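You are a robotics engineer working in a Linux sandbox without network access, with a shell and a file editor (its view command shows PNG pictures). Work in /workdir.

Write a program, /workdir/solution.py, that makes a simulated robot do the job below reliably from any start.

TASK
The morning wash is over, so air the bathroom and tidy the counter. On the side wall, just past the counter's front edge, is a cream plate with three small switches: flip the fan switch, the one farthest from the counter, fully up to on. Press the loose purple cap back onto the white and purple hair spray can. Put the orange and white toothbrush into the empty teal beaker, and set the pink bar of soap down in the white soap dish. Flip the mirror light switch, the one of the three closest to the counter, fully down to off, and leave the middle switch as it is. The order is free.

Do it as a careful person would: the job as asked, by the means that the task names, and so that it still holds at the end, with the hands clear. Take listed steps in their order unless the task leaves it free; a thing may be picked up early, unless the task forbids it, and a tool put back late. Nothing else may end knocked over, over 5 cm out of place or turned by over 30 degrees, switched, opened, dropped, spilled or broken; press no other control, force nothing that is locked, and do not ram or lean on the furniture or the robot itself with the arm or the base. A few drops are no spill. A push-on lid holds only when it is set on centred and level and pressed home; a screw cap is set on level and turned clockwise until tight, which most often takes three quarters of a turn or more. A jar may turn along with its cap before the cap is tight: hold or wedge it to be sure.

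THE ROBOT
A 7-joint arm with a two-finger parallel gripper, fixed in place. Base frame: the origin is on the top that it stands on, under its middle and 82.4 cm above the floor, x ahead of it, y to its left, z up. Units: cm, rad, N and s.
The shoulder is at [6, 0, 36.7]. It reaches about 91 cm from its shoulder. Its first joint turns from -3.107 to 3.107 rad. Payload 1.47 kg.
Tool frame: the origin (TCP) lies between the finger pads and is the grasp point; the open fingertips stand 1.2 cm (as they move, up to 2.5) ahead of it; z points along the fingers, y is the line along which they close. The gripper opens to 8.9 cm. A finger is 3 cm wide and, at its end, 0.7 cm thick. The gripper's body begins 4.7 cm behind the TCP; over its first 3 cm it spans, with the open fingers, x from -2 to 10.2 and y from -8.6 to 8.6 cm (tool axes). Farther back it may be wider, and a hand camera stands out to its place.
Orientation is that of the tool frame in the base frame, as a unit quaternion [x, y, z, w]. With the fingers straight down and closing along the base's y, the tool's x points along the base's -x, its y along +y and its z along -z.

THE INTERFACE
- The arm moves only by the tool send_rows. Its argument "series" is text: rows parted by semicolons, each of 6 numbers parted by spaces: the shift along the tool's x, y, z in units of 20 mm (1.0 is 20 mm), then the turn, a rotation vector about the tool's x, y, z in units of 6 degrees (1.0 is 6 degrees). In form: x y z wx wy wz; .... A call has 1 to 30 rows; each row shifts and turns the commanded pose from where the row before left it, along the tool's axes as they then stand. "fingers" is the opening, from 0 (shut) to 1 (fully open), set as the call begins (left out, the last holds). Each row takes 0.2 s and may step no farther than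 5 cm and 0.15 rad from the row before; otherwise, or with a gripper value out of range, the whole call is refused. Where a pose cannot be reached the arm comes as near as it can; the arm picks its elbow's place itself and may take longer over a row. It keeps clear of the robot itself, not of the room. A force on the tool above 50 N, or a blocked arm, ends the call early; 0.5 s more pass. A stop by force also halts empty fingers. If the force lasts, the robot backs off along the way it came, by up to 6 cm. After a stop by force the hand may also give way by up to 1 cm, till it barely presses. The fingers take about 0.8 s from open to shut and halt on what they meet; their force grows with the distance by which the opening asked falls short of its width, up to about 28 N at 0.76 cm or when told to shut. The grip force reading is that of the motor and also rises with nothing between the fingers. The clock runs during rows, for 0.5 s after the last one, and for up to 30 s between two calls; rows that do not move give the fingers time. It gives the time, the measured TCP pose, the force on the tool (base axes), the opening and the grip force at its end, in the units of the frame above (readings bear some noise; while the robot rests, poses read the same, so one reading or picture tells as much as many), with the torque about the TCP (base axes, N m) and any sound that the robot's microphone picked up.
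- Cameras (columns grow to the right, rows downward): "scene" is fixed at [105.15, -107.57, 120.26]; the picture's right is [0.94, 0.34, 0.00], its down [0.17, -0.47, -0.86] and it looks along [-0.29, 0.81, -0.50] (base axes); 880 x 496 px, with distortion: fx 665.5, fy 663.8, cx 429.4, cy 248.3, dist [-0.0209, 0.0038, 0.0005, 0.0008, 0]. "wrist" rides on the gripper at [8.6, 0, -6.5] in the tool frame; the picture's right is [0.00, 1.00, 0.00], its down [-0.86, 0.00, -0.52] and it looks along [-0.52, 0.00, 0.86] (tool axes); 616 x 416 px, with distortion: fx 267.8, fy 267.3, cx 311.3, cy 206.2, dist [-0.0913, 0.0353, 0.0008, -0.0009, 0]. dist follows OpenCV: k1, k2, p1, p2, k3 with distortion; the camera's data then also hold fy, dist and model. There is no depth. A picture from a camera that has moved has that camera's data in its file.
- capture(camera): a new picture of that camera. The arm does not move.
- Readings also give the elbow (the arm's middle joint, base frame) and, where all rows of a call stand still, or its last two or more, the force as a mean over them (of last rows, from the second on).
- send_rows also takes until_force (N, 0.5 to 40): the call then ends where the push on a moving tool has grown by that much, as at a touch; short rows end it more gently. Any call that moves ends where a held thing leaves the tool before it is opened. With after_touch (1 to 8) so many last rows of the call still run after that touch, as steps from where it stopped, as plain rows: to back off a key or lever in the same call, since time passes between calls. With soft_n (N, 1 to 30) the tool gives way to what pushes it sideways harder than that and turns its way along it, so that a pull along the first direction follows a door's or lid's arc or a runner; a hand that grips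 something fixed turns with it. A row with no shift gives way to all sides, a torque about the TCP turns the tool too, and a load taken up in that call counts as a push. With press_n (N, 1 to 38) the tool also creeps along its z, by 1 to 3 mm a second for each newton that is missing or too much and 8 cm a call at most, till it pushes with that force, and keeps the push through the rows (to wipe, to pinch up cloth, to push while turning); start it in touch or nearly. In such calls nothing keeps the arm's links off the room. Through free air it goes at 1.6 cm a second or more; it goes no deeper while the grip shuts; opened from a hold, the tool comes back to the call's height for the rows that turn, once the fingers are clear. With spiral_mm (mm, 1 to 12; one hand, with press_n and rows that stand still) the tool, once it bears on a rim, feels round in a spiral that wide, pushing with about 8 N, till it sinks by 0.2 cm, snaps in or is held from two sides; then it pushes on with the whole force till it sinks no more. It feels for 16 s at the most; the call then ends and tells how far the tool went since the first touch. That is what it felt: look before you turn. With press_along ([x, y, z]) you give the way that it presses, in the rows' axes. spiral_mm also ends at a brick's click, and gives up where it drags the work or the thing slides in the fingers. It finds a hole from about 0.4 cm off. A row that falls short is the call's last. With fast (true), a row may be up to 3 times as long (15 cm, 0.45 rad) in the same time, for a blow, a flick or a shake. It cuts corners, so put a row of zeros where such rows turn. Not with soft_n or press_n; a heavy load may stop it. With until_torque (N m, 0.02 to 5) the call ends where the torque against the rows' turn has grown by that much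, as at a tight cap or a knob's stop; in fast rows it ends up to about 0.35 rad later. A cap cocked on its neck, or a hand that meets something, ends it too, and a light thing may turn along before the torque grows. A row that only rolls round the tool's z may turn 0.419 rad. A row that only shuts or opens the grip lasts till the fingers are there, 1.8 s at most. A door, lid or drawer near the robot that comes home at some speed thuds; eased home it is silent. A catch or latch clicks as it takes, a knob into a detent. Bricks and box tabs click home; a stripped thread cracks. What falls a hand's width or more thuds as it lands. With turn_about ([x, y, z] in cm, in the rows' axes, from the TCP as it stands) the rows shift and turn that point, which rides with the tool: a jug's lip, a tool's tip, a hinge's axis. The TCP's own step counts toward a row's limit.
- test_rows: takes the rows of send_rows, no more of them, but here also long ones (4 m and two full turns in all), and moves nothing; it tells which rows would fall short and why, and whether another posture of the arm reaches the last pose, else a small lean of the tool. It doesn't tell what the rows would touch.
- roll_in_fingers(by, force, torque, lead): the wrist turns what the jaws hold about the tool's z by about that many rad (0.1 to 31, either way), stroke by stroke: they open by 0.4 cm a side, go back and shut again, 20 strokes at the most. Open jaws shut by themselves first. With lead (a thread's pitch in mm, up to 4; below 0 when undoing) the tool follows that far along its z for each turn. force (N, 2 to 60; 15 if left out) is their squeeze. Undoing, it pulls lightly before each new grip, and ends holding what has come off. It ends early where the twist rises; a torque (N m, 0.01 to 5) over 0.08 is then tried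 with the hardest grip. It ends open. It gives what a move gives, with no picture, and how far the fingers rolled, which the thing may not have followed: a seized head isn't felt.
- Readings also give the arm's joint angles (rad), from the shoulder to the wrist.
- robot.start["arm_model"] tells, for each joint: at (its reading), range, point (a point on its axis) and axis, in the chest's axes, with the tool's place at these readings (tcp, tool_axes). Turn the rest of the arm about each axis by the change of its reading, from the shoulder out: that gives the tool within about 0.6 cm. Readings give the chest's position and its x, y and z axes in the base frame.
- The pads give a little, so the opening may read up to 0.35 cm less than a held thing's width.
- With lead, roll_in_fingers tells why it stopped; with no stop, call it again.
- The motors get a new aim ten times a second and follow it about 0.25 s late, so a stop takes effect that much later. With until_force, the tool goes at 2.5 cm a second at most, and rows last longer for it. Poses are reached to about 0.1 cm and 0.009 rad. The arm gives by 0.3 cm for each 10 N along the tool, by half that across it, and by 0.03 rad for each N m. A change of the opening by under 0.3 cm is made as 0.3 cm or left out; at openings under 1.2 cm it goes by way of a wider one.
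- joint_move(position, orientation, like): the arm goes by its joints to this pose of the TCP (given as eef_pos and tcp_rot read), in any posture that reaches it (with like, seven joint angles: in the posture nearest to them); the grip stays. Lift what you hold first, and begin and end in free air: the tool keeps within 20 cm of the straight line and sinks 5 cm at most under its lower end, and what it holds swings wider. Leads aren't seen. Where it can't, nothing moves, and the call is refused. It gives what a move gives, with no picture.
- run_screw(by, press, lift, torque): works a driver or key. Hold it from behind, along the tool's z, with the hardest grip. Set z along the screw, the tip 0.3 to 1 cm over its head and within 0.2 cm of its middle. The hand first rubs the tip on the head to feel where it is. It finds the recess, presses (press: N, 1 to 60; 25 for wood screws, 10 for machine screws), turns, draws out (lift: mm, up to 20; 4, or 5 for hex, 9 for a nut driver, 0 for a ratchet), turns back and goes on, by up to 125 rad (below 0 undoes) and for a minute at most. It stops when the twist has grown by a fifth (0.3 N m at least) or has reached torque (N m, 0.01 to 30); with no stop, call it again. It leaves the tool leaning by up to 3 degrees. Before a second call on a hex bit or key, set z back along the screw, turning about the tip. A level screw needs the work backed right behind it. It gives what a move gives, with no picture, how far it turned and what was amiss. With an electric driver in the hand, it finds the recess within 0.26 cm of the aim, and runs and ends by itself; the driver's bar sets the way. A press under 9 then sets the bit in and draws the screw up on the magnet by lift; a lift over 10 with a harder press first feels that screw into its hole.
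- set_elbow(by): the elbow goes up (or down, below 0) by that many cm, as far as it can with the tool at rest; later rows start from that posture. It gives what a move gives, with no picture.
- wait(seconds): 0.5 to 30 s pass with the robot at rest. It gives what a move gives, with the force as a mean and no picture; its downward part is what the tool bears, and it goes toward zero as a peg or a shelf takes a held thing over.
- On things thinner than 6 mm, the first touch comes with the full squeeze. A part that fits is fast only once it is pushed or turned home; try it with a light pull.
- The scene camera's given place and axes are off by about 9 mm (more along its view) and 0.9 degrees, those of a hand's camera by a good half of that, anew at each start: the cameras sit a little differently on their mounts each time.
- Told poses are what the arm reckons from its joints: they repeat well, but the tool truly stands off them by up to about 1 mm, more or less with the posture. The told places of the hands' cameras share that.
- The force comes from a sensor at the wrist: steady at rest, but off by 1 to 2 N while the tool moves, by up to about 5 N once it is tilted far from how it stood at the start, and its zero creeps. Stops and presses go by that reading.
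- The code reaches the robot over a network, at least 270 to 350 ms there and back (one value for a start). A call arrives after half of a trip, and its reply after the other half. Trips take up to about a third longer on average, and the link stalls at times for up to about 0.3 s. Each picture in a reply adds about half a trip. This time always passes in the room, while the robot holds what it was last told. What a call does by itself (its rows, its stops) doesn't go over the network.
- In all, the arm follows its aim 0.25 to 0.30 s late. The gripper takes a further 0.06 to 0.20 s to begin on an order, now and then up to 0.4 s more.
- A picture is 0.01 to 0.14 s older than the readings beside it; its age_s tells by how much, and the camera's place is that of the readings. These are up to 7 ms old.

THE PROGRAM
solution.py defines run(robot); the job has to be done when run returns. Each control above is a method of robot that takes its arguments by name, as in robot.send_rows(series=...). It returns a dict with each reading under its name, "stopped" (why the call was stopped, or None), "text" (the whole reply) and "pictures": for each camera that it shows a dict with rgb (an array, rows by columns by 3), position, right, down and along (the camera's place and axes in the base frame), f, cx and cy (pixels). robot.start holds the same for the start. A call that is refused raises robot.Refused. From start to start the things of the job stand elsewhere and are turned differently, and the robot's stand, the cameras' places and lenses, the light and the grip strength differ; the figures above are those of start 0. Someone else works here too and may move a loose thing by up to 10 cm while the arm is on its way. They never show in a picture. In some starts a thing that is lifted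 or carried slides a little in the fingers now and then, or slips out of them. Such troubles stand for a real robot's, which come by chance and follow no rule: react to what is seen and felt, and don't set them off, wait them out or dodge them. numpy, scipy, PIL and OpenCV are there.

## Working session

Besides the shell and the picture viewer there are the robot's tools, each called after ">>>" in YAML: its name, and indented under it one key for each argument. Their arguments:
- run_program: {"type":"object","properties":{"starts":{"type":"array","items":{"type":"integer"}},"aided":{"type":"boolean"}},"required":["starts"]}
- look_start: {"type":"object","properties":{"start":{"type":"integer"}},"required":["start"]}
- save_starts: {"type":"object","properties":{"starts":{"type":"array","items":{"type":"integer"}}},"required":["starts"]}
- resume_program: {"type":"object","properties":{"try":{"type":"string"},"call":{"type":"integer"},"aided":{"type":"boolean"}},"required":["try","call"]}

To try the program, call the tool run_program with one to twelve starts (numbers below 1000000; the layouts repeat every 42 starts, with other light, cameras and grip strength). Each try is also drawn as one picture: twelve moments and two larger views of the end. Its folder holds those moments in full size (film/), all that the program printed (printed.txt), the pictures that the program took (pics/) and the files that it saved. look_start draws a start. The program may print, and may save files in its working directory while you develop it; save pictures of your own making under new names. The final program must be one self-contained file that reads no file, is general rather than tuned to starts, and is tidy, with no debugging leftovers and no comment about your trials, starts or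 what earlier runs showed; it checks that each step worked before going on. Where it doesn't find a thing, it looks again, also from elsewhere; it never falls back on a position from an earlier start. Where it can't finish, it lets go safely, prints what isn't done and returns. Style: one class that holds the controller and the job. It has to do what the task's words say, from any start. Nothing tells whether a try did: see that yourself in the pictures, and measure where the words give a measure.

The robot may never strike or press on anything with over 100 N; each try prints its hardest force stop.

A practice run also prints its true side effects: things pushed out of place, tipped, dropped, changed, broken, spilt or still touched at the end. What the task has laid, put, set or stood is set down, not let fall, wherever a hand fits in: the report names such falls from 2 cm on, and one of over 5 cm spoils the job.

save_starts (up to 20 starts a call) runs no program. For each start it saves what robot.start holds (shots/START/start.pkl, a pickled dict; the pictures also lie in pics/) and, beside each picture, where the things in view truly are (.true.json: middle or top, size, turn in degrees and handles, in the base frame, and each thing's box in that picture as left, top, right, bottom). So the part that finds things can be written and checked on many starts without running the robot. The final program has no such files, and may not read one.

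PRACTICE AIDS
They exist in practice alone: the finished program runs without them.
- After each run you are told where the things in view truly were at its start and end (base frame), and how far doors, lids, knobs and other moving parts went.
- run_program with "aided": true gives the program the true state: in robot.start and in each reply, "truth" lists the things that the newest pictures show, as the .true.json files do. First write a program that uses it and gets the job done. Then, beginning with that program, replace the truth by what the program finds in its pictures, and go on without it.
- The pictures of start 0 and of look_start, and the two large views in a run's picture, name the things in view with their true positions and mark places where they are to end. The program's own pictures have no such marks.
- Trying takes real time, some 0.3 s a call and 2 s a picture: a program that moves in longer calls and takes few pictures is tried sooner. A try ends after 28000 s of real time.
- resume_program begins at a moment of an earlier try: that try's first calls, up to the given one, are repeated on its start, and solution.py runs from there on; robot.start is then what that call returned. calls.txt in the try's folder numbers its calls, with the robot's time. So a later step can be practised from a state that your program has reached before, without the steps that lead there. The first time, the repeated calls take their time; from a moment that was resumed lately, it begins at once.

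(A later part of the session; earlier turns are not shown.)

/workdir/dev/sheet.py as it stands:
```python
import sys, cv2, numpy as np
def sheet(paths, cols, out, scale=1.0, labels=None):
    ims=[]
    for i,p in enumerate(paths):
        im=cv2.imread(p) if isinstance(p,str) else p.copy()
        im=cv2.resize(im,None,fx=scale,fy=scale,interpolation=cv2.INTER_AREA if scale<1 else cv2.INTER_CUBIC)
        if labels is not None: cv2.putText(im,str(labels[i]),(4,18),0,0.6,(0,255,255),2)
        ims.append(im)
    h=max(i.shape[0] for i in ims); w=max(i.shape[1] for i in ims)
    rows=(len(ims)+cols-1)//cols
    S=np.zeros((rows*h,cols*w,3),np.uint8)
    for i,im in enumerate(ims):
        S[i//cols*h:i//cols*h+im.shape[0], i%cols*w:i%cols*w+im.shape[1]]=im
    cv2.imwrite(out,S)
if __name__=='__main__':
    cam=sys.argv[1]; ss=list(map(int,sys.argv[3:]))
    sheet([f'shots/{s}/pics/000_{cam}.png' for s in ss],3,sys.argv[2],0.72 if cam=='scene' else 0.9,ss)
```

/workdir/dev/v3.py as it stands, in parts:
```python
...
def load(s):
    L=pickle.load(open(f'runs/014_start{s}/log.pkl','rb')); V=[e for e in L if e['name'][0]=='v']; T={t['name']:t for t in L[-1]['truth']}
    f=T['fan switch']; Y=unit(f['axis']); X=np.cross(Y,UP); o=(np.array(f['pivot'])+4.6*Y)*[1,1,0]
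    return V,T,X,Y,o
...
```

>>> run_program:
  starts: [10,11,14,17,22,26,32,40,36,6,21,12]
  aided: true

```text
start 10: the program ran to its end; ended at 500 s after 277 calls; force stops 0; side effects: none; picture: runs/024_start10/film.png
truly, at the start (base frame, cm): fan switch middle [84.9, 26.0, 32.0], turned to -26.0 degrees (shut -26.0, open 26.0); hair spray can middle [49.0, 55.8, 7.7], turned -49.0 degrees; toothbrush middle [59.7, 37.0, 0.8], turned -145.0 degrees; tooth beaker middle [35.9, 41.4, 5.0], turned 77.0 degrees; bar of soap middle [19.7, -2.9, 1.5], turned 104.0 degrees; soap dish middle [39.5, 20.4, 1.2], turned -60.0 degrees; mirror light switch middle [78.4, 32.5, 33.2], turned to 26.0 degrees (shut -26.0, open 26.0)
truly, at the end (base frame, cm): fan switch middle [84.9, 26.0, 33.2], turned to 25.9 degrees (shut -26.0, open 26.0); hair spray can middle [49.0, 55.8, 7.7], turned -49.0 degrees; toothbrush middle [34.0, 41.4, 9.0], turned -179.0 degrees; tooth beaker middle [35.9, 41.4, 5.0], turned 77.0 degrees; bar of soap middle [39.6, 20.4, 2.4], turned -60.0 degrees; soap dish middle [39.5, 20.5, 1.2], turned -60.0 degrees; mirror light switch middle [78.4, 32.5, 32.0], turned to -25.9 degrees (shut -26.0, open 26.0); lid middle [49.0, 55.8, 14.4], turned -50.0 degrees; hair dryer cord middle [24.4, 57.7, 1.8]; hairbrush middle [16.9, 30.5, 2.0], turned 49.0 degrees; hair dryer middle [4.2, 41.9, 2.6], turned -9.0 degrees; top right drawer middle [37.5, 41.6, -15.2], slid to 0.0 (shut 0.0, open 42.0); toothbrush charger cord middle [22.9, 76.4, 7.4]; toothbrush head middle [10.8, 72.6, 20.4], turned 45.0 degrees; toothbrush button middle [11.6, 71.8, 11.8], slid to -0.0 (shut 0.0, open 0.2); dryer nozzle middle [3.4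, 29.8, 2.8], turned -9.0 degrees
truly, parts that move: fan switch turns from -26 (shut) to 26 (open) degrees: -26 at the start, -26 to 25.9 on the way, 25.9 at the end; mirror light switch turns from -26 (shut) to 26 (open) degrees: 26 at the start, -25.9 to 26 on the way, -25.9 at the end; hair dryer switch slides from 0 (shut) to 30 (open) mm: -0 at the start, -0 to -0 on the way, -0 at the end; ceiling light switch turns from -26 (shut) to 26 (open) degrees: 26 at the start, 26 to 26 on the way, 26 at the end; right cupboard door turns from 0 (shut) to 105 (open) degrees: 0 at the start, 0 to 0 on the way, 0 at the end; left cupboard door turns from 0 (shut) to 105 (open) degrees: 0 at the start, 0 to 0 on the way, 0 at the end; top right drawer slides from 0 (shut) to 420 (open) mm: 0 at the start, 0 to 0 on the way, 0 at the end; middle right drawer slides from 0 (shut) to 420 (open) mm: 0 at the start, 0 to 0 on the way, 0 at the end
201 again the soap slipped out of the fingers
201 SETBACK the soap slipped out of the fingers

start 11: the program ran to its end; ended at 468 s after 254 calls; force stops 0; side effects: none; picture: runs/024_start11/film.png
truly, at the start (base frame, cm): fan switch middle [92.0, 40.2, 32.0], turned to -26.0 degrees (shut -26.0, open 26.0); hair spray can middle [58.9, 59.3, 7.7], turned 108.0 degrees; toothbrush middle [49.8, 35.2, 0.8], turned 92.0 degrees; tooth beaker middle [54.7, 49.1, 5.0], turned 57.0 degrees; bar of soap middle [16.1, 19.4, 1.5], turned -37.0 degrees; soap dish middle [29.1, 24.9, 1.2], turned -58.0 degrees; mirror light switch middle [85.5, 46.7, 33.2], turned to 26.0 degrees (shut -26.0, open 26.0); refill cap middle [-2.5, 52.0, 18.9], turned 39.0 degrees
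truly, at the end (base frame, cm): fan switch middle [92.0, 40.2, 33.2], turned to 26.0 degrees (shut -26.0, open 26.0); hair spray can middle [58.9, 59.4, 7.7], turned 108.0 degrees; toothbrush middle [55.7, 50.6, 9.0], turned 57.0 degrees; tooth beaker middle [54.7, 49.1, 5.0], turned 57.0 degrees; bar of soap middle [29.0, 24.9, 2.4], turned 121.0 degrees; soap dish middle [29.1, 24.9, 1.2], turned -58.0 degrees; mirror light switch middle [85.5, 46.7, 32.0], turned to -26.0 degrees (shut -26.0, open 26.0); lid middle [58.9, 59.4, 14.4], turned 64.0 degrees; hair dryer plug middle [50.9, 79.2, 19.6], turned -45.0 degrees; ceiling light switch middle [88.7, 43.4, 33.2], turned to 26.0 degrees (shut -26.0, open 26.0); hairbrush middle [24.0, 44.6, 2.0], turned 49.0 degrees; hair dryer cord middle [31.5, 71.8, 1.8]; hair dryer middle [11.3, 56.0, 2.6], turned -9.0 degrees
truly, parts that move: fan switch turns from -26 (shut) to 26 (open) degrees: -26 at the start, -26 to 26 on the way, 26 at the end; mirror light switch turns from -26 (shut) to 26 (open) degrees: 26 at the start, -26 to 26 on the way, -26 at the end; hair dryer switch slides from 0 (shut) to 30 (open) mm: -0 at the start, -0 to -0 on the way, -0 at the end; ceiling light switch turns from -26 (shut) to 26 (open) degrees: 26 at the start, 26 to 26 on the way, 26 at the end; right cupboard door turns from 0 (shut) to 105 (open) degrees: 0 at the start, 0 to 0 on the way, 0 at the end; left cupboard door turns from 0 (shut) to 105 (open) degrees: 0 at the start, 0 to 0 on the way, 0 at the end; top right drawer slides from 0 (shut) to 420 (open) mm: 0 at the start, 0 to 0 on the way, 0 at the end; middle right drawer slides from 0 (shut) to 420 (open) mm: 0 at the start, 0 to 0 on the way, 0 at the end

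start 14: the program ran to its end; ended at 498 s after 279 calls; force stops 0; side effects: none; picture: runs/024_start14/film.png
truly, at the start (base frame, cm): fan switch middle [92.0, 40.2, 32.0], turned to -26.0 degrees (shut -26.0, open 26.0); hair spray can middle [44.0, 36.3, 7.7], turned -69.0 degrees; toothbrush middle [62.3, 50.7, 0.8], turned -145.0 degrees; tooth beaker middle [46.9, 52.2, 5.0], turned -64.0 degrees; bar of soap middle [14.1, 23.0, 1.5], turned 24.0 degrees; soap dish middle [32.5, 38.2, 1.2], turned 45.0 degrees; mirror light switch middle [85.5, 46.7, 33.2], turned to 26.0 degrees (shut -26.0, open 26.0)
truly, at the end (base frame, cm): fan switch middle [92.0, 40.2, 33.2], turned to 26.0 degrees (shut -26.0, open 26.0); hair spray can middle [44.2, 36.4, 7.7], turned -69.0 degrees; toothbrush middle [44.8, 50.6, 8.5], turned -143.0 degrees; tooth beaker middle [46.9, 52.2, 5.0], turned -64.0 degrees; bar of soap middle [14.1, 23.0, 1.5], turned 24.0 degrees; soap dish middle [32.5, 38.2, 1.2], turned 45.0 degrees; mirror light switch middle [85.5, 46.7, 32.0], turned to -26.0 degrees (shut -26.0, open 26.0); lid middle [44.2, 36.4, 14.4], turned 64.0 degrees; hairbrush middle [24.0, 44.6, 2.0], turned 49.0 degrees; hair dryer middle [11.3, 56.0, 2.6], turned -9.0 degrees; hair dryer cord middle [31.5, 71.8, 1.8]; hair dryer plug middle [50.9, 79.2, 19.6], turned -45.0 degrees; dryer nozzle middle [10.4, 44.0, 2.8], turned -9.0 degrees; top right drawer middle [44.6, 55.8, -15.2], slid to 0.0 (shut 0.0, open 42.0)
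truly, parts that move: fan switch turns from -26 (shut) to 26 (open) degrees: -26 at the start, -26 to 26 on the way, 26 at the end; mirror light switch turns from -26 (shut) to 26 (open) degrees: 26 at the start, -26 to 26 on the way, -26 at the end; hair dryer switch slides from 0 (shut) to 30 (open) mm: -0 at the start, -0 to -0 on the way, -0 at the end; ceiling light switch turns from -26 (shut) to 26 (open) degrees: 26 at the start, 26 to 26 on the way, 26 at the end; top right drawer slides from 0 (shut) to 420 (open) mm: 0 at the start, 0 to 0 on the way, 0 at the end; middle right drawer slides from 0 (shut) to 420 (open) mm: 0 at the start, 0 to 0 on the way, 0 at the end
190 SETBACK the arm fell short of its aim
212 SETBACK the arm fell short of its aim
234 SETBACK the arm fell short of its aim
256 SETBACK the arm fell short of its aim
NOT DONE ('soap',)

start 17: the program ran to its end; ended at 324 s after 187 calls; force stops 0; side effects: none; picture: runs/024_start17/film.png
truly, at the start (base frame, cm): fan switch middle [93.4, -36.6, 32.0], turned to -26.0 degrees (shut -26.0, open 26.0); hair spray can middle [77.0, -1.1, 7.7], turned 91.0 degrees; toothbrush middle [69.3, -7.4, 0.8], turned -72.0 degrees; tooth beaker middle [69.2, 9.3, 5.0], turned 135.0 degrees; bar of soap middle [22.9, -8.6, 1.5], turned -95.0 degrees; soap dish middle [27.0, 11.1, 1.2], turned -146.0 degrees; mirror light switch middle [93.4, -27.4, 33.2], turned to 26.0 degrees (shut -26.0, open 26.0)
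truly, at the end (base frame, cm): fan switch middle [93.4, -36.6, 33.2], turned to 25.7 degrees (shut -26.0, open 26.0); hair spray can middle [77.1, -1.1, 7.7], turned 90.0 degrees; toothbrush middle [71.0, 9.5, 9.0], turned 2.0 degrees; tooth beaker middle [69.2, 9.3, 5.0], turned 135.0 degrees; bar of soap middle [22.9, -8.6, 1.5], turned -95.0 degrees; soap dish middle [27.0, 11.1, 1.2], turned -146.0 degrees; mirror light switch middle [93.4, -27.4, 32.0], turned to -26.0 degrees (shut -26.0, open 26.0); lid middle [77.1, -1.1, 14.4], turned 40.0 degrees; hairbrush middle [48.5, 14.6, 2.0], turned 4.0 degrees; hair dryer cord middle [73.0, 28.5, 1.8]; hair dryer plug middle [92.0, 20.0, 19.6], turned -90.0 degrees; hair dryer middle [47.6, 31.6, 2.6], turned -54.0 degrees; dryer nozzle middle [38.5, 23.7, 2.8], turned -54.0 degrees; top right drawer middle [70.9, 7.9, -15.2], slid to 0.0 (shut 0.0, open 42.0); toothbrush head middle [74.0, 48.7, 20.4], turned 0.0 degrees; toothbrush button middle [74.0, 47.6, 11.8], slid to -0.0 (shut 0.0, open 0.2)
truly, parts that move: fan switch turns from -26 (shut) to 26 (open) degrees: -26 at the start, -26 to 25.9 on the way, 25.7 at the end; mirror light switch turns from -26 (shut) to 26 (open) degrees: 26 at the start, -26 to 26 on the way, -26 at the end; hair dryer switch slides from 0 (shut) to 30 (open) mm: -0 at the start, -0 to -0 on the way, -0 at the end; ceiling light switch turns from -26 (shut) to 26 (open) degrees: 26 at the start, 26 to 26 on the way, 26 at the end; toothbrush button slides from 0 (shut) to 2 (open) mm: -0 at the start, -0 to -0 on the way, -0 at the end; top right drawer slides from 0 (shut) to 420 (open) mm: 0 at the start, 0 to 0 on the way, 0 at the end; middle right drawer slides from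 0 (shut) to 420 (open) mm: 0 at the start, 0 to 0 on the way, 0 at the end
128 SETBACK the robot refused a move (it found no way there; nothing moved)
131 SETBACK the robot refused a move (it found no way there; nothing moved)
134 SETBACK the robot refused a move (it found no way there; nothing moved)
136 SETBACK the robot refused a move (it found no way there; nothing moved)
NOT DONE ('soap',)

start 22: the program ran to its end; ended at 499 s after 269 calls; force stops 0; side effects: none; picture: runs/024_start22/film.png
truly, at the start (base frame, cm): fan switch middle [92.0, 40.2, 32.0], turned to -26.0 degrees (shut -26.0, open 26.0); hair spray can middle [61.1, 55.6, 7.7], turned 72.0 degrees; toothbrush middle [52.0, 33.3, 0.8], turned 30.0 degrees; tooth beaker middle [45.1, 47.6, 5.0], turned 109.0 degrees; bar of soap middle [36.2, 38.2, 1.5], turned -52.0 degrees; soap dish middle [13.6, 25.2, 1.2], turned -36.0 degrees; mirror light switch middle [85.5, 46.7, 33.2], turned to 26.0 degrees (shut -26.0, open 26.0)
truly, at the end (base frame, cm): fan switch middle [92.0, 40.2, 33.2], turned to 25.6 degrees (shut -26.0, open 26.0); hair spray can middle [61.2, 55.6, 7.7], turned 73.0 degrees; toothbrush middle [46.5, 48.7, 9.0], turned 42.0 degrees; tooth beaker middle [45.0, 47.6, 5.0], turned 109.0 degrees; bar of soap middle [10.3, 27.3, 2.4], turned 145.0 degrees; soap dish middle [10.4, 27.4, 1.2], turned -35.0 degrees; mirror light switch middle [85.5, 46.7, 32.0], turned to -26.0 degrees (shut -26.0, open 26.0); lid middle [61.2, 55.6, 14.4], turned 26.0 degrees; hairbrush middle [24.0, 44.6, 2.0], turned 49.0 degrees; hair dryer middle [11.3, 56.0, 2.6], turned -9.0 degrees; hair dryer cord middle [31.5, 71.8, 1.8]; hair dryer plug middle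 [50.9, 79.2, 19.6], turned -45.0 degrees; top right drawer middle [44.6, 55.8, -15.2], slid to 0.0 (shut 0.0, open 42.0); hair dryer switch middle [10.1, 59.0, 2.3], slid to -0.0 (shut 0.0, open 3.0); refill cap middle [-2.5, 52.0, 18.9], turned 39.0 degrees
truly, parts that move: fan switch turns from -26 (shut) to 26 (open) degrees: -26 at the start, -26 to 26 on the way, 25.6 at the end; mirror light switch turns from -26 (shut) to 26 (open) degrees: 26 at the start, -26 to 26 on the way, -26 at the end; hair dryer switch slides from 0 (shut) to 30 (open) mm: -0 at the start, -0 to -0 on the way, -0 at the end; ceiling light switch turns from -26 (shut) to 26 (open) degrees: 26 at the start, 26 to 26 on the way, 26 at the end; right cupboard door turns from 0 (shut) to 105 (open) degrees: 0 at the start, 0 to 0 on the way, 0 at the end; top right drawer slides from 0 (shut) to 420 (open) mm: 0 at the start, 0 to 0 on the way, 0 at the end; shampoo bottle flip lid turns from 0 (shut) to 150 (open) degrees: -0 at the start, -0 to -0 on the way, -0 at the end; toothbrush button slides from 0 (shut) to 2 (open) mm: -0 at the start, -0 to -0 on the way, -0 at the end
407 SETBACK the brush is no longer where it was

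start 26: the program crashed; ended at 30 s after 19 calls; force stops 0; side effects: none; picture: runs/024_start26/film.png
truly, at the start (base frame, cm): fan switch middle [84.9, 19.0, 32.0], turned to -26.0 degrees (shut -26.0, open 26.0); hair spray can middle [57.0, 30.0, 7.7], turned 165.0 degrees; toothbrush middle [45.5, 17.2, 0.8], turned 171.0 degrees; tooth beaker middle [35.8, 27.3, 5.0], turned -42.0 degrees; bar of soap middle [16.9, -12.0, 1.5], turned 113.0 degrees; soap dish middle [22.3, 6.3, 1.2], turned -107.0 degrees; mirror light switch middle [78.4, 25.5, 33.2], turned to 26.0 degrees (shut -26.0, open 26.0)
truly, at the end (base frame, cm): fan switch middle [84.9, 19.0, 32.0], turned to -26.0 degrees (shut -26.0, open 26.0); hair spray can middle [57.0, 30.0, 7.7], turned 165.0 degrees; toothbrush middle [45.5, 17.2, 0.8], turned 171.0 degrees; tooth beaker middle [35.8, 27.3, 5.0], turned -42.0 degrees; bar of soap middle [16.9, -12.0, 1.5], turned 113.0 degrees; soap dish middle [22.3, 6.3, 1.2], turned -107.0 degrees; mirror light switch middle [78.4, 25.5, 33.2], turned to 26.0 degrees (shut -26.0, open 26.0); ceiling light switch middle [81.6, 22.2, 33.2], turned to 26.0 degrees (shut -26.0, open 26.0)
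truly, parts that move: fan switch turns from -26 (shut) to 26 (open) degrees: -26 at the start, -26 to -26 on the way, -26 at the end; mirror light switch turns from -26 (shut) to 26 (open) degrees: 26 at the start, 26 to 26 on the way, 26 at the end; ceiling light switch turns from -26 (shut) to 26 (open) degrees: 26 at the start, 26 to 26 on the way, 26 at the end; hair dryer switch slides from 0 (shut) to 30 (open) mm: -0 at the start, -0 to -0 on the way, -0 at the end
Traceback (most recent call last):
  File "solution.py", line 893, in run
    try: j.run()
         ~~~~~^^
  File "solution.py", line 813, in run
    self.survey()
    ~~~~~~~~~~~^^
  File "solution.py", line 872, in survey
    s.view(o+x*X+y*Y+z*UP,az+yaw,pitch)
    ~~~~~~^^^^^^^^^^^^^^^^^^^^^^^^^^^^^
  File "solution.py", line 866, in view
    R=pointing(yaw,pitch+CAMERA_LEAN); s.travel((cam-R@CAMERA_PLACE,R)); s.look('survey')
                                       ~~~~~~~~^^^^^^^^^^^^^^^^^^^^^^^^
  File "solution.py", line 330, in travel
    self.swing(q)
    ~~~~~~~~~~^^^
  File "solution.py", line 302, in swing
    if self.command("joint_move", position=p.tolist(), orientation=Rotation.from_matrix(R).as_quat().tolist(),
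       ~~~~~~~~~~~~^^^^^^^^^^^^^^^^^^^^^^^^^^^^^^^^^^^^^^^^^^^^^^^^^^^^^^^^^^^^^^^^^^^^^^^^^^^^^^^^^^^^^^^^^^^
  File "solution.py", line 252, in command
    raise Setback(f"the robot refused a move ({refusal})") from None
<run_path>.Setback: the robot refused a move (it found no way there; nothing moved)

start 32: the program ran to its end; ended at 387 s after 219 calls; force stops 0; side effects: hair spray/cap is still touched; picture: runs/024_start32/film.png
truly, at the start (base frame, cm): fan switch middle [84.9, 33.1, 32.0], turned to -26.0 degrees (shut -26.0, open 26.0); hair spray can middle [59.2, 52.2, 7.7], turned -145.0 degrees; toothbrush middle [50.0, 33.9, 0.8], turned -145.0 degrees; tooth beaker middle [39.5, 48.6, 5.0], turned -141.0 degrees; bar of soap middle [20.4, 7.1, 1.5], turned 120.0 degrees; soap dish middle [27.2, 23.0, 1.2], turned -53.0 degrees; mirror light switch middle [78.4, 39.6, 33.2], turned to 26.0 degrees (shut -26.0, open 26.0)
truly, at the end (base frame, cm): fan switch middle [84.9, 33.1, 33.2], turned to 26.0 degrees (shut -26.0, open 26.0); hair spray can middle [59.2, 52.2, 7.7], turned -145.0 degrees; toothbrush middle [50.0, 33.9, 0.8], turned -145.0 degrees; tooth beaker middle [39.5, 48.6, 5.0], turned -141.0 degrees; bar of soap middle [27.2, 23.0, 2.4], turned 127.0 degrees; soap dish middle [27.3, 23.0, 1.2], turned -53.0 degrees; mirror light switch middle [78.4, 39.6, 32.0], turned to -25.9 degrees (shut -26.0, open 26.0); lid middle [59.7, 55.5, 21.1], turned -135.0 degrees; hair dryer plug middle [43.8, 72.1, 19.6], turned -45.0 degrees; ceiling light switch middle [81.6, 36.4, 33.2], turned to 26.0 degrees (shut -26.0, open 26.0); hair dryer cord middle [24.5, 64.7, 1.8]; toothbrush charger plug middle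 [29.7, 86.2, 19.6], turned -45.0 degrees; top right drawer middle [37.5, 48.7, -15.2], slid to 0.0 (shut 0.0, open 42.0)
truly, parts that move: fan switch turns from -26 (shut) to 26 (open) degrees: -26 at the start, -26 to 26 on the way, 26 at the end; mirror light switch turns from -26 (shut) to 26 (open) degrees: 26 at the start, -25.9 to 26 on the way, -25.9 at the end; hair dryer switch slides from 0 (shut) to 30 (open) mm: -0 at the start, -0 to -0 on the way, -0 at the end; ceiling light switch turns from -26 (shut) to 26 (open) degrees: 26 at the start, 26 to 26 on the way, 26 at the end; right cupboard door turns from 0 (shut) to 105 (open) degrees: 0 at the start, 0 to 0 on the way, 0 at the end; top right drawer slides from 0 (shut) to 420 (open) mm: 0 at the start, 0 to 0 on the way, 0 at the end; middle right drawer slides from 0 (shut) to 420 (open) mm: 0 at the start, 0 to 0 on the way, 0 at the end
272 again the arm fell short of its aim
279 again the arm fell short of its aim
285 again the arm fell short of its aim
292 again the arm fell short of its aim
NOT DONE ('cap',)
NOT DONE ('brush',)

start 40: the program ran to its end; ended at 517 s after 289 calls; force stops 0; side effects: none; picture: runs/024_start40/film.png
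truly, at the start (base frame, cm): fan switch middle [92.0, 40.2, 32.0], turned to -26.0 degrees (shut -26.0, open 26.0); hair spray can middle [67.0, 56.8, 7.7], turned 9.0 degrees; toothbrush middle [59.9, 43.6, 0.8], turned -145.0 degrees; tooth beaker middle [42.7, 57.3, 5.0], turned 71.0 degrees; bar of soap middle [13.9, 24.2, 1.5], turned -5.0 degrees; soap dish middle [40.5, 32.2, 1.2], turned 170.0 degrees; mirror light switch middle [85.5, 46.7, 33.2], turned to 26.0 degrees (shut -26.0, open 26.0)
truly, at the end (base frame, cm): fan switch middle [92.0, 40.2, 33.2], turned to 26.0 degrees (shut -26.0, open 26.0); hair spray can middle [66.8, 56.3, 7.7], turned 9.0 degrees; toothbrush middle [41.2, 58.3, 9.0], turned 149.0 degrees; tooth beaker middle [42.7, 57.3, 5.0], turned 71.0 degrees; bar of soap middle [40.6, 32.4, 2.4], turned -10.0 degrees; soap dish middle [40.5, 32.3, 1.2], turned 170.0 degrees; mirror light switch middle [85.5, 46.7, 32.0], turned to -26.0 degrees (shut -26.0, open 26.0); lid middle [66.8, 56.3, 14.4], turned 17.0 degrees; hair dryer plug middle [50.9, 79.2, 19.6], turned -45.0 degrees; hair dryer cord middle [31.5, 71.8, 1.8]; hairbrush middle [24.0, 44.6, 2.0], turned 49.0 degrees; hair dryer middle [11.3, 56.0, 2.6], turned -9.0 degrees; top right drawer middle [44.6, 55.8, -15.2], slid to 0.0 (shut 0.0, open 42.0); toothbrush charger plug middle [36.8, 93.3, 19.6], turned -45.0 degrees; toothbrush charger cord middle [30.0, 90.5, 7.4]; dryer nozzle middle [10.4, 44.0, 2.8], turned -9.0 degrees
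truly, parts that move: fan switch turns from -26 (shut) to 26 (open) degrees: -26 at the start, -26 to 26 on the way, 26 at the end; mirror light switch turns from -26 (shut) to 26 (open) degrees: 26 at the start, -26 to 26 on the way, -26 at the end; hair dryer switch slides from 0 (shut) to 30 (open) mm: -0 at the start, -0 to -0 on the way, -0 at the end; ceiling light switch turns from -26 (shut) to 26 (open) degrees: 26 at the start, 26 to 26 on the way, 26 at the end; top right drawer slides from 0 (shut) to 420 (open) mm: 0 at the start, 0 to 0 on the way, 0 at the end; shampoo bottle flip lid turns from 0 (shut) to 150 (open) degrees: -0 at the start, -0 to -0 on the way, -0 at the end; right cupboard door turns from 0 (shut) to 105 (open) degrees: 0 at the start, 0 to 0 on the way, 0 at the end; middle right drawer slides from 0 (shut) to 420 (open) mm: 0 at the start, 0 to 0 on the way, 0 at the end

start 36: the program ran to its end; ended at 429 s after 232 calls; force stops 0; side effects: none; picture: runs/024_start36/film.png
truly, at the start (base frame, cm): fan switch middle [93.4, -36.6, 32.0], turned to -26.0 degrees (shut -26.0, open 26.0); hair spray can middle [86.7, -10.5, 7.7], turned -32.0 degrees; toothbrush middle [68.3, -9.6, 0.8], turned 18.0 degrees; tooth beaker middle [70.0, 4.0, 5.0], turned -134.0 degrees; bar of soap middle [25.2, -4.2, 1.5], turned -153.0 degrees; soap dish middle [42.8, -2.9, 1.2], turned 50.0 degrees; mirror light switch middle [93.4, -27.4, 33.2], turned to 26.0 degrees (shut -26.0, open 26.0)
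truly, at the end (base frame, cm): fan switch middle [93.4, -36.6, 33.2], turned to 26.0 degrees (shut -26.0, open 26.0); hair spray can middle [86.3, -10.5, 7.7], turned -33.0 degrees; toothbrush middle [71.8, 4.6, 9.0], turned 21.0 degrees; tooth beaker middle [70.0, 4.0, 5.0], turned -135.0 degrees; bar of soap middle [42.9, -3.0, 2.4], turned -130.0 degrees; soap dish middle [42.8, -2.9, 1.2], turned 50.0 degrees; mirror light switch middle [93.4, -27.4, 32.0], turned to -26.0 degrees (shut -26.0, open 26.0); lid middle [86.3, -10.5, 14.4], turned 49.0 degrees; hairbrush middle [48.5, 14.6, 2.0], turned 4.0 degrees; hair dryer plug middle [92.0, 20.0, 19.6], turned -90.0 degrees; hair dryer cord middle [73.0, 28.5, 1.8]; hair dryer middle [47.6, 31.6, 2.6], turned -54.0 degrees; top right drawer middle [70.9, 7.9, -15.2], slid to 0.0 (shut 0.0, open 42.0); dryer nozzle middle [38.5, 23.7, 2.8], turned -54.0 degrees; hair dryer switch middle [48.8, 34.6, 2.3], slid to -0.0 (shut 0.0, open 3.0)
truly, parts that move: fan switch turns from -26 (shut) to 26 (open) degrees: -26 at the start, -26 to 26 on the way, 26 at the end; mirror light switch turns from -26 (shut) to 26 (open) degrees: 26 at the start, -26 to 26 on the way, -26 at the end; hair dryer switch slides from 0 (shut) to 30 (open) mm: -0 at the start, -0 to -0 on the way, -0 at the end; ceiling light switch turns from -26 (shut) to 26 (open) degrees: 26 at the start, 26 to 26 on the way, 26 at the end; shampoo bottle flip lid turns from 0 (shut) to 150 (open) degrees: -0 at the start, -0 to -0 on the way, -0 at the end; right cupboard door turns from 0 (shut) to 105 (open) degrees: 0 at the start, 0 to 0 on the way, 0 at the end; top right drawer slides from 0 (shut) to 420 (open) mm: 0 at the start, 0 to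 0 on the way, 0 at the end; middle right drawer slides from 0 (shut) to 420 (open) mm: 0 at the start, 0 to 0 on the way, 0 at the end

start 6: the program ran to its end; ended at 460 s after 263 calls; force stops 0; side effects: none; picture: runs/024_start6/film.png
truly, at the start (base frame, cm): fan switch middle [81.3, 29.6, 32.0], turned to -26.0 degrees (shut -26.0, open 26.0); hair spray can middle [42.4, 60.5, 7.7], turned 134.0 degrees; toothbrush middle [29.2, 24.5, 0.8], turned -139.0 degrees; tooth beaker middle [41.4, 36.6, 5.0], turned -156.0 degrees; bar of soap middle [45.5, 26.3, 1.5], turned 40.0 degrees; soap dish middle [21.9, 27.6, 1.2], turned 45.0 degrees; mirror light switch middle [74.8, 36.1, 33.2], turned to 26.0 degrees (shut -26.0, open 26.0)
truly, at the end (base frame, cm): fan switch middle [81.3, 29.6, 33.2], turned to 26.0 degrees (shut -26.0, open 26.0); hair spray can middle [42.4, 60.7, 7.7], turned 133.0 degrees; toothbrush middle [41.8, 34.8, 9.0], turned -81.0 degrees; tooth beaker middle [41.4, 36.6, 5.0], turned -156.0 degrees; bar of soap middle [21.9, 27.6, 2.4], turned -135.0 degrees; soap dish middle [21.9, 27.6, 1.2], turned 45.0 degrees; mirror light switch middle [74.8, 36.1, 32.0], turned to -26.0 degrees (shut -26.0, open 26.0); lid middle [42.4, 60.7, 14.4], turned 114.0 degrees; hairbrush middle [13.4, 34.0, 2.0], turned 49.0 degrees; hair dryer cord middle [20.8, 61.2, 1.8]; ceiling light switch middle [78.1, 32.8, 33.2], turned to 26.0 degrees (shut -26.0, open 26.0); top right drawer middle [34.0, 45.2, -15.2], slid to 0.0 (shut 0.0, open 42.0); hair dryer middle [0.7, 45.4, 2.6], turned -9.0 degrees
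truly, parts that move: fan switch turns from -26 (shut) to 26 (open) degrees: -26 at the start, -26 to 26 on the way, 26 at the end; mirror light switch turns from -26 (shut) to 26 (open) degrees: 26 at the start, -26 to 26 on the way, -26 at the end; hair dryer switch slides from 0 (shut) to 30 (open) mm: -0 at the start, -0 to -0 on the way, -0 at the end; ceiling light switch turns from -26 (shut) to 26 (open) degrees: 26 at the start, 26 to 26 on the way, 26 at the end; top right drawer slides from 0 (shut) to 420 (open) mm: 0 at the start, 0 to 0 on the way, 0 at the end; middle right drawer slides from 0 (shut) to 420 (open) mm: 0 at the start, 0 to 0 on the way, 0 at the end

start 21: the program ran to its end; ended at 285 s after 155 calls; force stops 0; side effects: soap bar is still touched; picture: runs/024_start21/film.png
truly, at the start (base frame, cm): fan switch middle [93.4, -36.6, 32.0], turned to -26.0 degrees (shut -26.0, open 26.0); hair spray can middle [81.4, -11.1, 7.7], turned -80.0 degrees; toothbrush middle [61.0, -11.2, 0.8], turned -8.0 degrees; tooth beaker middle [66.0, -2.7, 5.0], turned -133.0 degrees; bar of soap middle [30.4, 0.4, 1.5], turned 65.0 degrees; soap dish middle [50.0, 4.0, 1.2], turned 0.0 degrees; mirror light switch middle [93.4, -27.4, 33.2], turned to 26.0 degrees (shut -26.0, open 26.0)
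truly, at the end (base frame, cm): fan switch middle [93.4, -36.6, 33.2], turned to 26.0 degrees (shut -26.0, open 26.0); hair spray can middle [81.4, -11.1, 7.7], turned -80.0 degrees; toothbrush middle [61.0, -11.2, 0.8], turned -8.0 degrees; tooth beaker middle [66.0, -2.7, 5.0], turned -133.0 degrees; bar of soap middle [50.0, 4.0, 19.9], turned 0.0 degrees; soap dish middle [50.1, 3.9, 1.2], turned 0.0 degrees; mirror light switch middle [93.4, -27.4, 32.0], turned to -25.9 degrees (shut -26.0, open 26.0); hairbrush middle [48.5, 14.6, 2.0], turned 4.0 degrees; hair dryer middle [47.6, 31.6, 2.6], turned -54.0 degrees; dryer nozzle middle [38.5, 23.7, 2.8], turned -54.0 degrees; lid middle [80.0, 8.0, 2.1], turned 0.0 degrees; hair dryer switch middle [48.8, 34.6, 2.3], slid to -0.0 (shut 0.0, open 3.0); refill cap middle [35.0, 38.5, 18.9], turned -6.0 degrees; hair dryer cord middle [73.0, 28.5, 1.8]; soap refill bottle middle [35.0, 38.5, 9.8], turned -6.0 degrees; comb middle [22.0, 25.5, 0.2], turned -7.0 degrees
truly, parts that move: fan switch turns from -26 (shut) to 26 (open) degrees: -26 at the start, -26 to 26 on the way, 26 at the end; mirror light switch turns from -26 (shut) to 26 (open) degrees: 26 at the start, -25.9 to 26 on the way, -25.9 at the end; hair dryer switch slides from 0 (shut) to 30 (open) mm: -0 at the start, -0 to -0 on the way, -0 at the end; ceiling light switch turns from -26 (shut) to 26 (open) degrees: 26 at the start, 26 to 26 on the way, 26 at the end; right cupboard door turns from 0 (shut) to 105 (open) degrees: 0 at the start, 0 to 0 on the way, 0 at the end; top right drawer slides from 0 (shut) to 420 (open) mm: 0 at the start, 0 to 0 on the way, 0 at the end
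251 SETBACK there is no free way for the arm
254 SETBACK there is no free way for the arm
257 SETBACK there is no free way for the arm
260 SETBACK there is no free way for the arm
NOT DONE ('cap',)
NOT DONE ('brush',)

start 12: the program ran to its end; ended at 281 s after 147 calls; force stops 0; side effects: soap bar was dropped, not set down; picture: runs/024_start12/film.png
truly, at the start (base frame, cm): fan switch middle [93.4, -36.6, 32.0], turned to -26.0 degrees (shut -26.0, open 26.0); hair spray can middle [61.1, -0.5, 7.7], turned 180.0 degrees; toothbrush middle [75.8, -10.2, 0.8], turned -27.0 degrees; tooth beaker middle [71.2, 4.8, 5.0], turned 35.0 degrees; bar of soap middle [27.8, 11.6, 1.5], turned 76.0 degrees; soap dish middle [33.1, -7.8, 1.2], turned 5.0 degrees; mirror light switch middle [93.4, -27.4, 33.2], turned to 26.0 degrees (shut -26.0, open 26.0); refill cap middle [35.0, 38.5, 18.9], turned -6.0 degrees
truly, at the end (base frame, cm): fan switch middle [93.4, -36.6, 33.2], turned to 25.3 degrees (shut -26.0, open 26.0); hair spray can middle [61.1, -0.5, 7.7], turned 180.0 degrees; toothbrush middle [75.8, -10.2, 0.8], turned -27.0 degrees; tooth beaker middle [71.2, 4.8, 5.0], turned 35.0 degrees; bar of soap middle [33.6, -10.2, 2.5], turned 4.0 degrees; soap dish middle [33.4, -9.7, 1.2], turned 4.0 degrees; mirror light switch middle [93.4, -27.4, 32.0], turned to -26.0 degrees (shut -26.0, open 26.0); hairbrush middle [48.5, 14.6, 2.0], turned 4.0 degrees; dryer nozzle middle [38.5, 23.7, 2.8], turned -54.0 degrees; comb middle [22.0, 25.5, 0.2], turned -7.0 degrees; hair dryer middle [47.6, 31.6, 2.6], turned -54.0 degrees
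truly, parts that move: fan switch turns from -26 (shut) to 26 (open) degrees: -26 at the start, -26 to 26 on the way, 25.3 at the end; mirror light switch turns from -26 (shut) to 26 (open) degrees: 26 at the start, -26 to 26 on the way, -26 at the end; hair dryer switch slides from 0 (shut) to 30 (open) mm: -0 at the start, -0 to -0 on the way, -0 at the end; ceiling light switch turns from -26 (shut) to 26 (open) degrees: 26 at the start, 26 to 26 on the way, 26 at the end; shampoo bottle flip lid turns from 0 (shut) to 150 (open) degrees: -0 at the start, -0 to -0 on the way, -0 at the end; right cupboard door turns from 0 (shut) to 105 (open) degrees: 0 at the start, 0 to 0 on the way, 0 at the end; top right drawer slides from 0 (shut) to 420 (open) mm: 0 at the start, 0 to 0 on the way, 0 at the end
245 SETBACK there is no free way for the arm
248 SETBACK there is no free way for the arm
252 SETBACK there is no free way for the arm
255 SETBACK there is no free way for the arm
NOT DONE ('cap',)
NOT DONE ('brush',)
```

```bash
cd /workdir; for s in 10 11 14 22 32 40 36 6 21 12; do echo "== $s: $(cut -c1-70 runs/024_start$s/notes.txt | sed 's/plan [a-z]* //' | head -22 | tr '\n' '|')"; done
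```

```text
== 10: 107 push soap 7.92|165 MOVED soap [-3.08 -1.29  0.  ] 11 tcp dist 22.43|165 pushed [-3.08 -1.29  0.  ] 1.06|165 put_home soap 0.99|195 gap 5.49|201 again the soap slipped out of the fingers|201 SETBACK the soap slipped out of the fingers|207 FOUND soap [-58.55  25.24   0.  ] 0|207 put_home soap 0.94|240 gap 5.49|298 off 0.07|310 put_home cap 0.88|341 gap 4.6|391 off 0.08|402 weight 1.4|416 put_home brush 0.32|445 touch -0.04|448 gap 0.96|489 off 0.04|
== 11: 97 stretch 94.01|121 push soap 6.17|175 MOVED soap [-0.29  0.74  0.  ] 0 tcp dist 22.64|175 pushed [-0.29  0.74  0.  ] 0.05|175 put_home soap 1.25|204 gap 5.43|268 off 0.02|279 put_home cap 0.21|310 gap 4.51|351 off 0.04|362 weight 1.2|376 put_home brush 1.2|407 touch -0.09|410 gap 1.01|453 off 0.06|
== 14: 102 stretch 94.03|144 stretch 93.98|166 put_home soap 5.36|190 SETBACK the arm fell short of its aim|196 put_home soap 5.36|212 SETBACK the arm fell short of its aim|218 put_home soap 5.36|234 SETBACK the arm fell short of its aim|241 put_home soap 5.36|256 SETBACK the arm fell short of its aim|263 put_home soap 5.36|278 SETBACK the arm fell short of its aim|285 put_home soap 5.36|301 SETBACK the arm fell short of its aim|307 put_home cap 2.01|340 gap 4.61|383 off 0.07|393 weight 1.3|407 put_home brush 1.45|440 touch 0.03|442 gap 0.96|459 SLID brush [0.31 0.03 0.53] 6.17|
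== 22: 102 stretch 94.01|126 push dish 7.43|173 pushed [-0.13 -0.03  0.  ] 0.02|173 put_home soap 4.82|211 gap 5.43|276 off 0.06|276 SLID soap [ 0.06  0.05 -0.01] 3.69|286 put_home cap 0.07|320 gap 4.56|363 off 0.07|373 weight 1.6|388 put_home brush 0.57|407 MOVED brush [-0.9  7.8  0. ] 0 tcp dist 9.83|407 SETBACK the brush is no longer where it was|415 put_home brush 0.57|442 touch 0.05|445 gap 1.18|484 off 0.04|
== 32: 118 put_home soap 5.96|156 gap 5.44|212 off 0.02|223 put_home cap 2.28|255 gap 4.51|272 again the arm fell short of its aim|279 again the arm fell short of its aim|285 again the arm fell short of its aim|292 again the arm fell short of its aim|292 SETBACK the arm fell short of its aim|325 down 0.03|336 put_home cap 0.36|365 gap 4.51|385 again the hand met something on its way|385 again there is no free way for the arm|385 again there is no free way for the arm|385 again there is no free way for the arm|385 SETBACK there is no free way for the arm|385 SETBACK there is no free way for the arm|385 SETBACK there is no free way for the arm|385 SETBACK there is no free way for the arm|385 SETBACK there is no free way for the arm|
== 40: 96 stretch 94.02|118 push soap 5.64|170 pushed [-0.44  0.41  0.  ] 0.07|170 put_home soap 0.49|201 gap 5.43|260 off 0.1|270 lay_down cap 4.88|300 gap 4.56|331 down -0.0|342 put_home cap 0.24|371 gap 4.64|413 off 0.05|424 weight 1.3|428 SLID cap [-0.02  0.24 -0.08] 1.59|437 put_home brush 0.5|466 touch -0.01|468 gap 0.88|506 off -0.18|
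== 36: 100 stretch 94.0|124 put_home soap 0.78|161 gap 5.44|204 SLID soap [0.2 0.  0.3] 4.94|219 off 0.45|219 SLID soap [ 0.1  -0.04  0.34] 4.71|230 put_home cap 5.55|263 gap 4.52|314 off 0.09|325 weight 1.4|339 put_home brush 0.42|372 touch 0.0|375 gap 1.19|414 off -0.14|
== 6: 103 put_home soap 0.98|134 gap 5.47|193 off 0.05|203 put_home cap 0.25|232 gap 4.55|274 off 0.05|285 weight 1.2|298 lay_down brush 3.71|329 touch 0.0|332 gap 1.52|368 down 0.43|378 put_home brush 0.43|405 touch -0.07|408 gap 0.92|446 off -0.15|
== 21: 114 stretch 94.02|139 put_home soap 0.78|176 gap 5.43|236 off 0.06|247 put_home cap 0.04|251 SETBACK there is no free way for the arm|251 put_home cap 0.04|254 SETBACK there is no free way for the arm|254 put_home cap 0.04|257 SETBACK there is no free way for the arm|257 put_home cap 0.04|260 SETBACK there is no free way for the arm|260 put_home cap 0.04|263 SETBACK there is no free way for the arm|263 put_home cap 0.04|266 SETBACK there is no free way for the arm|266 put_home brush 5.09|270 SETBACK there is no free way for the arm|270 put_home brush 5.09|273 SETBACK there is no free way for the arm|273 put_home brush 5.09|276 SETBACK there is no free way for the arm|
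== 12: 104 stretch 93.99|129 put_home soap 1.44|167 gap 5.44|230 off 0.26|241 put_home cap 1.48|245 SETBACK there is no free way for the arm|245 put_home cap 1.48|248 SETBACK there is no free way for the arm|248 put_home cap 1.48|252 SETBACK there is no free way for the arm|252 put_home cap 1.48|255 SETBACK there is no free way for the arm|255 put_home cap 1.48|258 SETBACK there is no free way for the arm|258 put_home cap 1.48|262 SETBACK there is no free way for the arm|262 put_home brush 3.86|266 SETBACK there is no free way for the arm|266 put_home brush 3.86|269 SETBACK there is no free way for the arm|269 put_home brush 3.86|272 SETBACK there is no free way for the arm|
```

```bash
cd /workdir && cat > dev/tr.sh <<'E'
#!/bin/bash
# run t0 t1
awk -v a=$2 -v b=$3 '$2+0>=a && $2+0<=b' runs/$1/trace.txt | grep -v ' wait ' | sed -E "s/command<//; s/<genexpr><glide//; s/'until_force'/uf/; s/ +/ /g" | cut -c1-${4:-150}
E
chmod +x dev/tr.sh; dev/tr.sh 024_start14 168 190; echo; dev/tr.sh 024_start17 120 130; echo; dev/tr.sh 024_start26 0 30 | tail -3; echo; dev/tr.sh 024_start32 262 275; echo; dev/tr.sh 024_start21 205 251 | tail -12;  echo; dev/tr.sh 024_start12 205 245 | tail -8
```

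```text
89 168 set_gap<take send {'fingers': 0.8089887640449438} p[75.71 35.99 32.27] q[ 1.33 1.23 -1.14 1.57 -2.66 0.74 -2.48] F[ 0.8 -0.6 0.1] g7.20 
91 172 swing<travel join p[71.88 21.95 35.04] q[ 1.27 0.78 -0.88 1.83 -1.94 0.87 -1.76] F[ 0.8 -0.6 0.5] g7.20 
92 174 swing<travel join p[58.27 15.9 27.41] q[ 1.2 0.38 -0.61 2.1 -1.22 1. -1.01] F[0.2 0.1 0.3] g7.20 
93 176 swing<travel join p[37.06 18.78 21.1 ] q[ 1.24 0.06 -0.45 2.36 -0.47 1.09 -0.29] F[0.2 0.2 0.2] g7.20 
94 177 swing<travel join p[14.2 23.07 21.98] q[ 1.15 -0.24 -0.16 2.62 0.26 1.22 0.44] F[-0.4 0.1 -0.2] g7.20 
97 185 send {uf: 6} p[14.3 23.04 12. ] q[ 1.15 0.07 -0.13 2.67 0.38 0.89 0.28] F[-0.2 0.3 -0.1] g7.20 
100 188 send {uf: 6} p[14.24 23.12 11.19] q[ 1.15 0.1 -0.13 2.67 0.39 0.86 0.26] F[-0.3 0.1 0.3] g7.20 

65 123 set_gap<take send {'fingers': 0.8089887640449438} p[ 79.21 -27.24 32.27] q[-0.93 1.87 1.64 1.43 -0.52 -0.94 -1.47] F[-1.2 1.9 -0.9] g7.20 
67 126 swing<travel join p[74.55 14.42 32.02] q[-0.82 0.93 1.1 1.98 -0.3 -0.28 -0.63] F[-0.7 0.5 -0.6] g7.20 
68 128 swing<travel join p[49.63 -6.37 20.38] q[-0.74 -0.01 0.6 2.53 -0.07 0.39 0.18] F[-0.1 0.7 -0.2] g7.20 
70 130 set_gap<take send {'fingers': 0.8089887640449438} p[49.72 -6.28 20.38] q[-0.74 -0.01 0.6 2.52 -0.08 0.4 0.19] F[-0.2 0.5 -0.2] g7.20 

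15 25 swing<travel join p[51.16 13.89 34.67] q[ 0.48 -0.02 -0.36 2.04 0.43 1.15 -1.75] F[0.1 0.4 0.8] g8.89 
17 look<view<survey capture 
18 30 swing<travel join p[57.02 7.38 30.33] q[ 0.38 -0.1 -0.23 2.55 0.07 0. -0.79] F[-0.4 -0.6 0.8] g8.89 

143 262 send p[43.9 55.09 23. ] q[ 0.97 1.07 0.05 0.65 -0.11 1.58 -0.38] F[ 0.1 0.4 -0.5] g4.51 
145 266 swing<travel join p[51.58 54.18 22.65] q[ 0.86 1.07 0.09 0.69 -0.15 1.39 -1.51] F[ 0.1 -0.3 -0.8] g4.51 
146 268 swing<travel join p[59.1 52.16 22.95] q[ 0.77 1.04 0.07 0.77 -0.14 1.17 -2.65] F[0.8 0.1 0. ] g4.51 
148 271 send {uf: 6} p[60.43 52.53 22.94] q[ 0.78 1.25 0.03 0.4 -0.1 1.33 -2.68] F[ 1.1 -0.2 0.1] g4.51 
151 274 swing<travel join p[59.13 52.19 22.94] q[ 0.8 1.05 0. 0.77 -0.08 1.17 -2.67] F[ 0.5 -0.1 -0.3] g4.51 

107 205 send {uf: 6} p[44.72 4.01 12.69] q[ 0.21 0.25 -0.11 2.35 0.07 0.75 0.04] F[-0.1 -0.1 -0.5] g5.43 
110 212 send {uf: 6} p[49.7 3.98 7.62] q[ 0.18 0.5 -0.09 2.15 0.1 0.7 0.01] F[ 0. 0. -1.] g5.43 
112 216 send {uf: 6} p[44.74 3.97 7.79] q[ 0.19 0.39 -0.09 2.35 0.1 0.62 0.02] F[ 0. 0. -0.7] g5.43 
114 219 send {uf: 6} p[44.65 4.07 7.65] q[ 0.2 0.39 -0.09 2.35 0.1 0.62 0.02] F[ 0. 0. -0.6] g5.43 
117 224 send {uf: 6} p[49.81 3.89 7.65] q[ 0.18 0.5 -0.09 2.15 0.1 0.71 0.01] F[-0.3 0.1 -0.6] g5.43 
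120 230 send {uf: 3.5} p[49.76 3.98 4.91] q[ 0.17 0.57 -0.08 2.14 0.11 0.65 0.01] F[-0.2 0.1 -0.4] g5.43 
122 235 send {uf: 2.5} p[49.71 3.98 3.78] q[ 0.17 0.6 -0.08 2.13 0.11 0.62 0. ] F[-0.3 -0.1 0.3] g5.43 stopped in row 12: the force on the tool change
125 238 set_gap<let_go send {'fingers': 0.7224719101123595} p[49.68 3.99 3.69] q[ 0.17 0.61 -0.08 2.13 0.11 0.62 0. ] F[-0.1 0. -2.3] g6.23 
127 242 send {uf: 15} p[49.66 3.94 6.75] q[ 0.17 0.52 -0.09 2.15 0.1 0.68 0.01] F[-0.3 0. -2.3] g6.23 
129 246 send p[49.76 3.93 21.34] q[ 0.18 0.21 -0.11 2.1 0.04 1.04 0.05] F[-0.2 0.1 -2.4] g6.23 
132 249 set_gap<take send {'fingers': 0.7191011235955056} p[49.77 3.93 21.29] q[ 0.18 0.21 -0.11 2.1 0.04 1.04 0.05] F[-0.2 0. -2.3] g6.23 

106 213 send {uf: 6} p[37.93 -7.38 7.58] q[-0.62 0.24 0.35 2.65 -0.32 0.38 3.08] F[ 0.1 -0.3 -0.9] g5.44 
109 218 send {uf: 6} p[33.05 -7.75 7.49] q[-0.58 0.14 0.26 2.82 -0.28 0.29 3.01] F[ 0.2 -0.2 -0.8] g5.44 
112 224 send {uf: 3.5} p[33.04 -7.91 4.78] q[-0.43 0.27 0.09 2.79 -0.38 0.19 3.08] F[-0.1 -0.2 -0.8] g5.44 
114 228 send {uf: 2.5} p[32.94 -7.78 3.79] q[-0.17 0.31 -0.09 2.8 -0.08 0.14 2.87] F[-0.1 -0.2 -1. ] g5.44 stopped in row 10: the force on the tool ch
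117 232 set_gap<let_go send {'fingers': 0.7235955056179776} p[32.93 -7.78 3.72] q[-0.17 0.31 -0.09 2.8 -0.08 0.13 2.87] F[-0.1 -0.1 -2.8] g6.36 
119 235 send {uf: 15} p[32.94 -7.8 6.75] q[-0.07 0.17 -0.18 2.82 -0.03 0.25 2.83] F[-0.1 -0.3 -2.7] g6.36 
121 240 send p[32.97 -7.73 21.16] q[-0.09 -0.4 -0.18 2.77 -0.14 0.87 2.9 ] F[ 0.3 -0.3 -2.7] g6.36 
124 244 set_gap<take send {'fingers': 0.7191011235955056} p[32.96 -7.72 21.13] q[-0.09 -0.4 -0.18 2.77 -0.14 0.87 2.9 ] F[ 0.1 -0.5 -2.8] g6.36 
```

```bash
cd /workdir && dev/tr.sh 024_start10 190 203; python3 - <<'E'
import pickle,numpy as np,cv2,sys
sys.path.insert(0,'dev')
from sheet import sheet
ims=[]
for s in (21,12):
    L=pickle.load(open(f'runs/024_start{s}/log.pkl','rb'))
    k=[i for i,e in enumerate(L) if e['name']=='release'][0]
    for i in (k-1,k,k+1):
        print(s,L[i]['name'],int(L[i]['t']),[(x['name'],x['centre'],x['yaw'],x['tilt']) for x in L[i]['truth'] if x['name'] in('bar of soap','soap dish')])
        ims.append(L[i]['pic']['rgb'][...,::-1])
sheet(ims,3,'view/a.png',.9)
E
tail -5 runs/024_start21/calls.txt | cut -c1-250
```

```text
107 190 send {uf: 6} p[22.84 6.12 2.9 ] q[ 0.21 0.31 0.05 2.86 0.53 0.38 -0.01] F[ 0.2 -0.4 0.5] g7.16 
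109 194 set_gap<take send {'fingers': 0.0} p[22.83 6.1 2.93] q[ 0.22 0.31 0.04 2.87 0.53 0.39 -0.01] F[ 0.4 -0.6 0.5] g5.49 
111 197 send {uf: 15} p[22.81 6.08 5.87] q[ 0.25 0.14 -0.02 2.91 0.42 0.5 0.09] F[ 0. -0.1 -0.8] g5.49 
113 201 send p[22.8 6.01 12.64] q[ 0.22 -0.21 -0.05 2.94 0.23 0.81 0.25] F[-0.2 -0.6 0. ] g2.76 stopped in row 5: the held thing left the tool; the co
114 203 send {uf: 15} p[22.83 6. 15.66] q[ 0.2 -0.35 -0.04 2.93 0.19 0.95 0.28] F[ 0.2 -0.3 0.3] g0.00 
21 sight dish 220 [('bar of soap', [44.8, 4.1, 6.3], 0.0, 0), ('soap dish', [50.0, 4.0, 1.2], 0.0, 0)]
21 release 236 [('bar of soap', [49.9, 4.0, 2.5], 0.0, 0), ('soap dish', [50.0, 4.0, 1.2], 0.0, 0)]
21 find soap 247 [('bar of soap', [50.0, 4.0, 20.2], 0.0, 0), ('soap dish', [50.1, 4.0, 18.8], 0.0, 0)]
12 sight dish 214 [('bar of soap', [38.0, -7.4, 6.5], 5.0, 1), ('soap dish', [33.1, -7.8, 1.2], 5.0, 0)]
12 release 229 [('bar of soap', [33.0, -7.8, 2.6], 5.0, 1), ('soap dish', [33.1, -7.8, 1.2], 5.0, 0)]
12 find soap 241 [('bar of soap', [33.1, -7.5, 20.2], 5.0, 1), ('soap dish', [33.1, -7.6, 18.7], 5.0, 0)]
151 279.1 s wait
152 280.7 s send_rows
153 282.0 s wait
154 283.7 s send_rows
155 285.1 s wait
```

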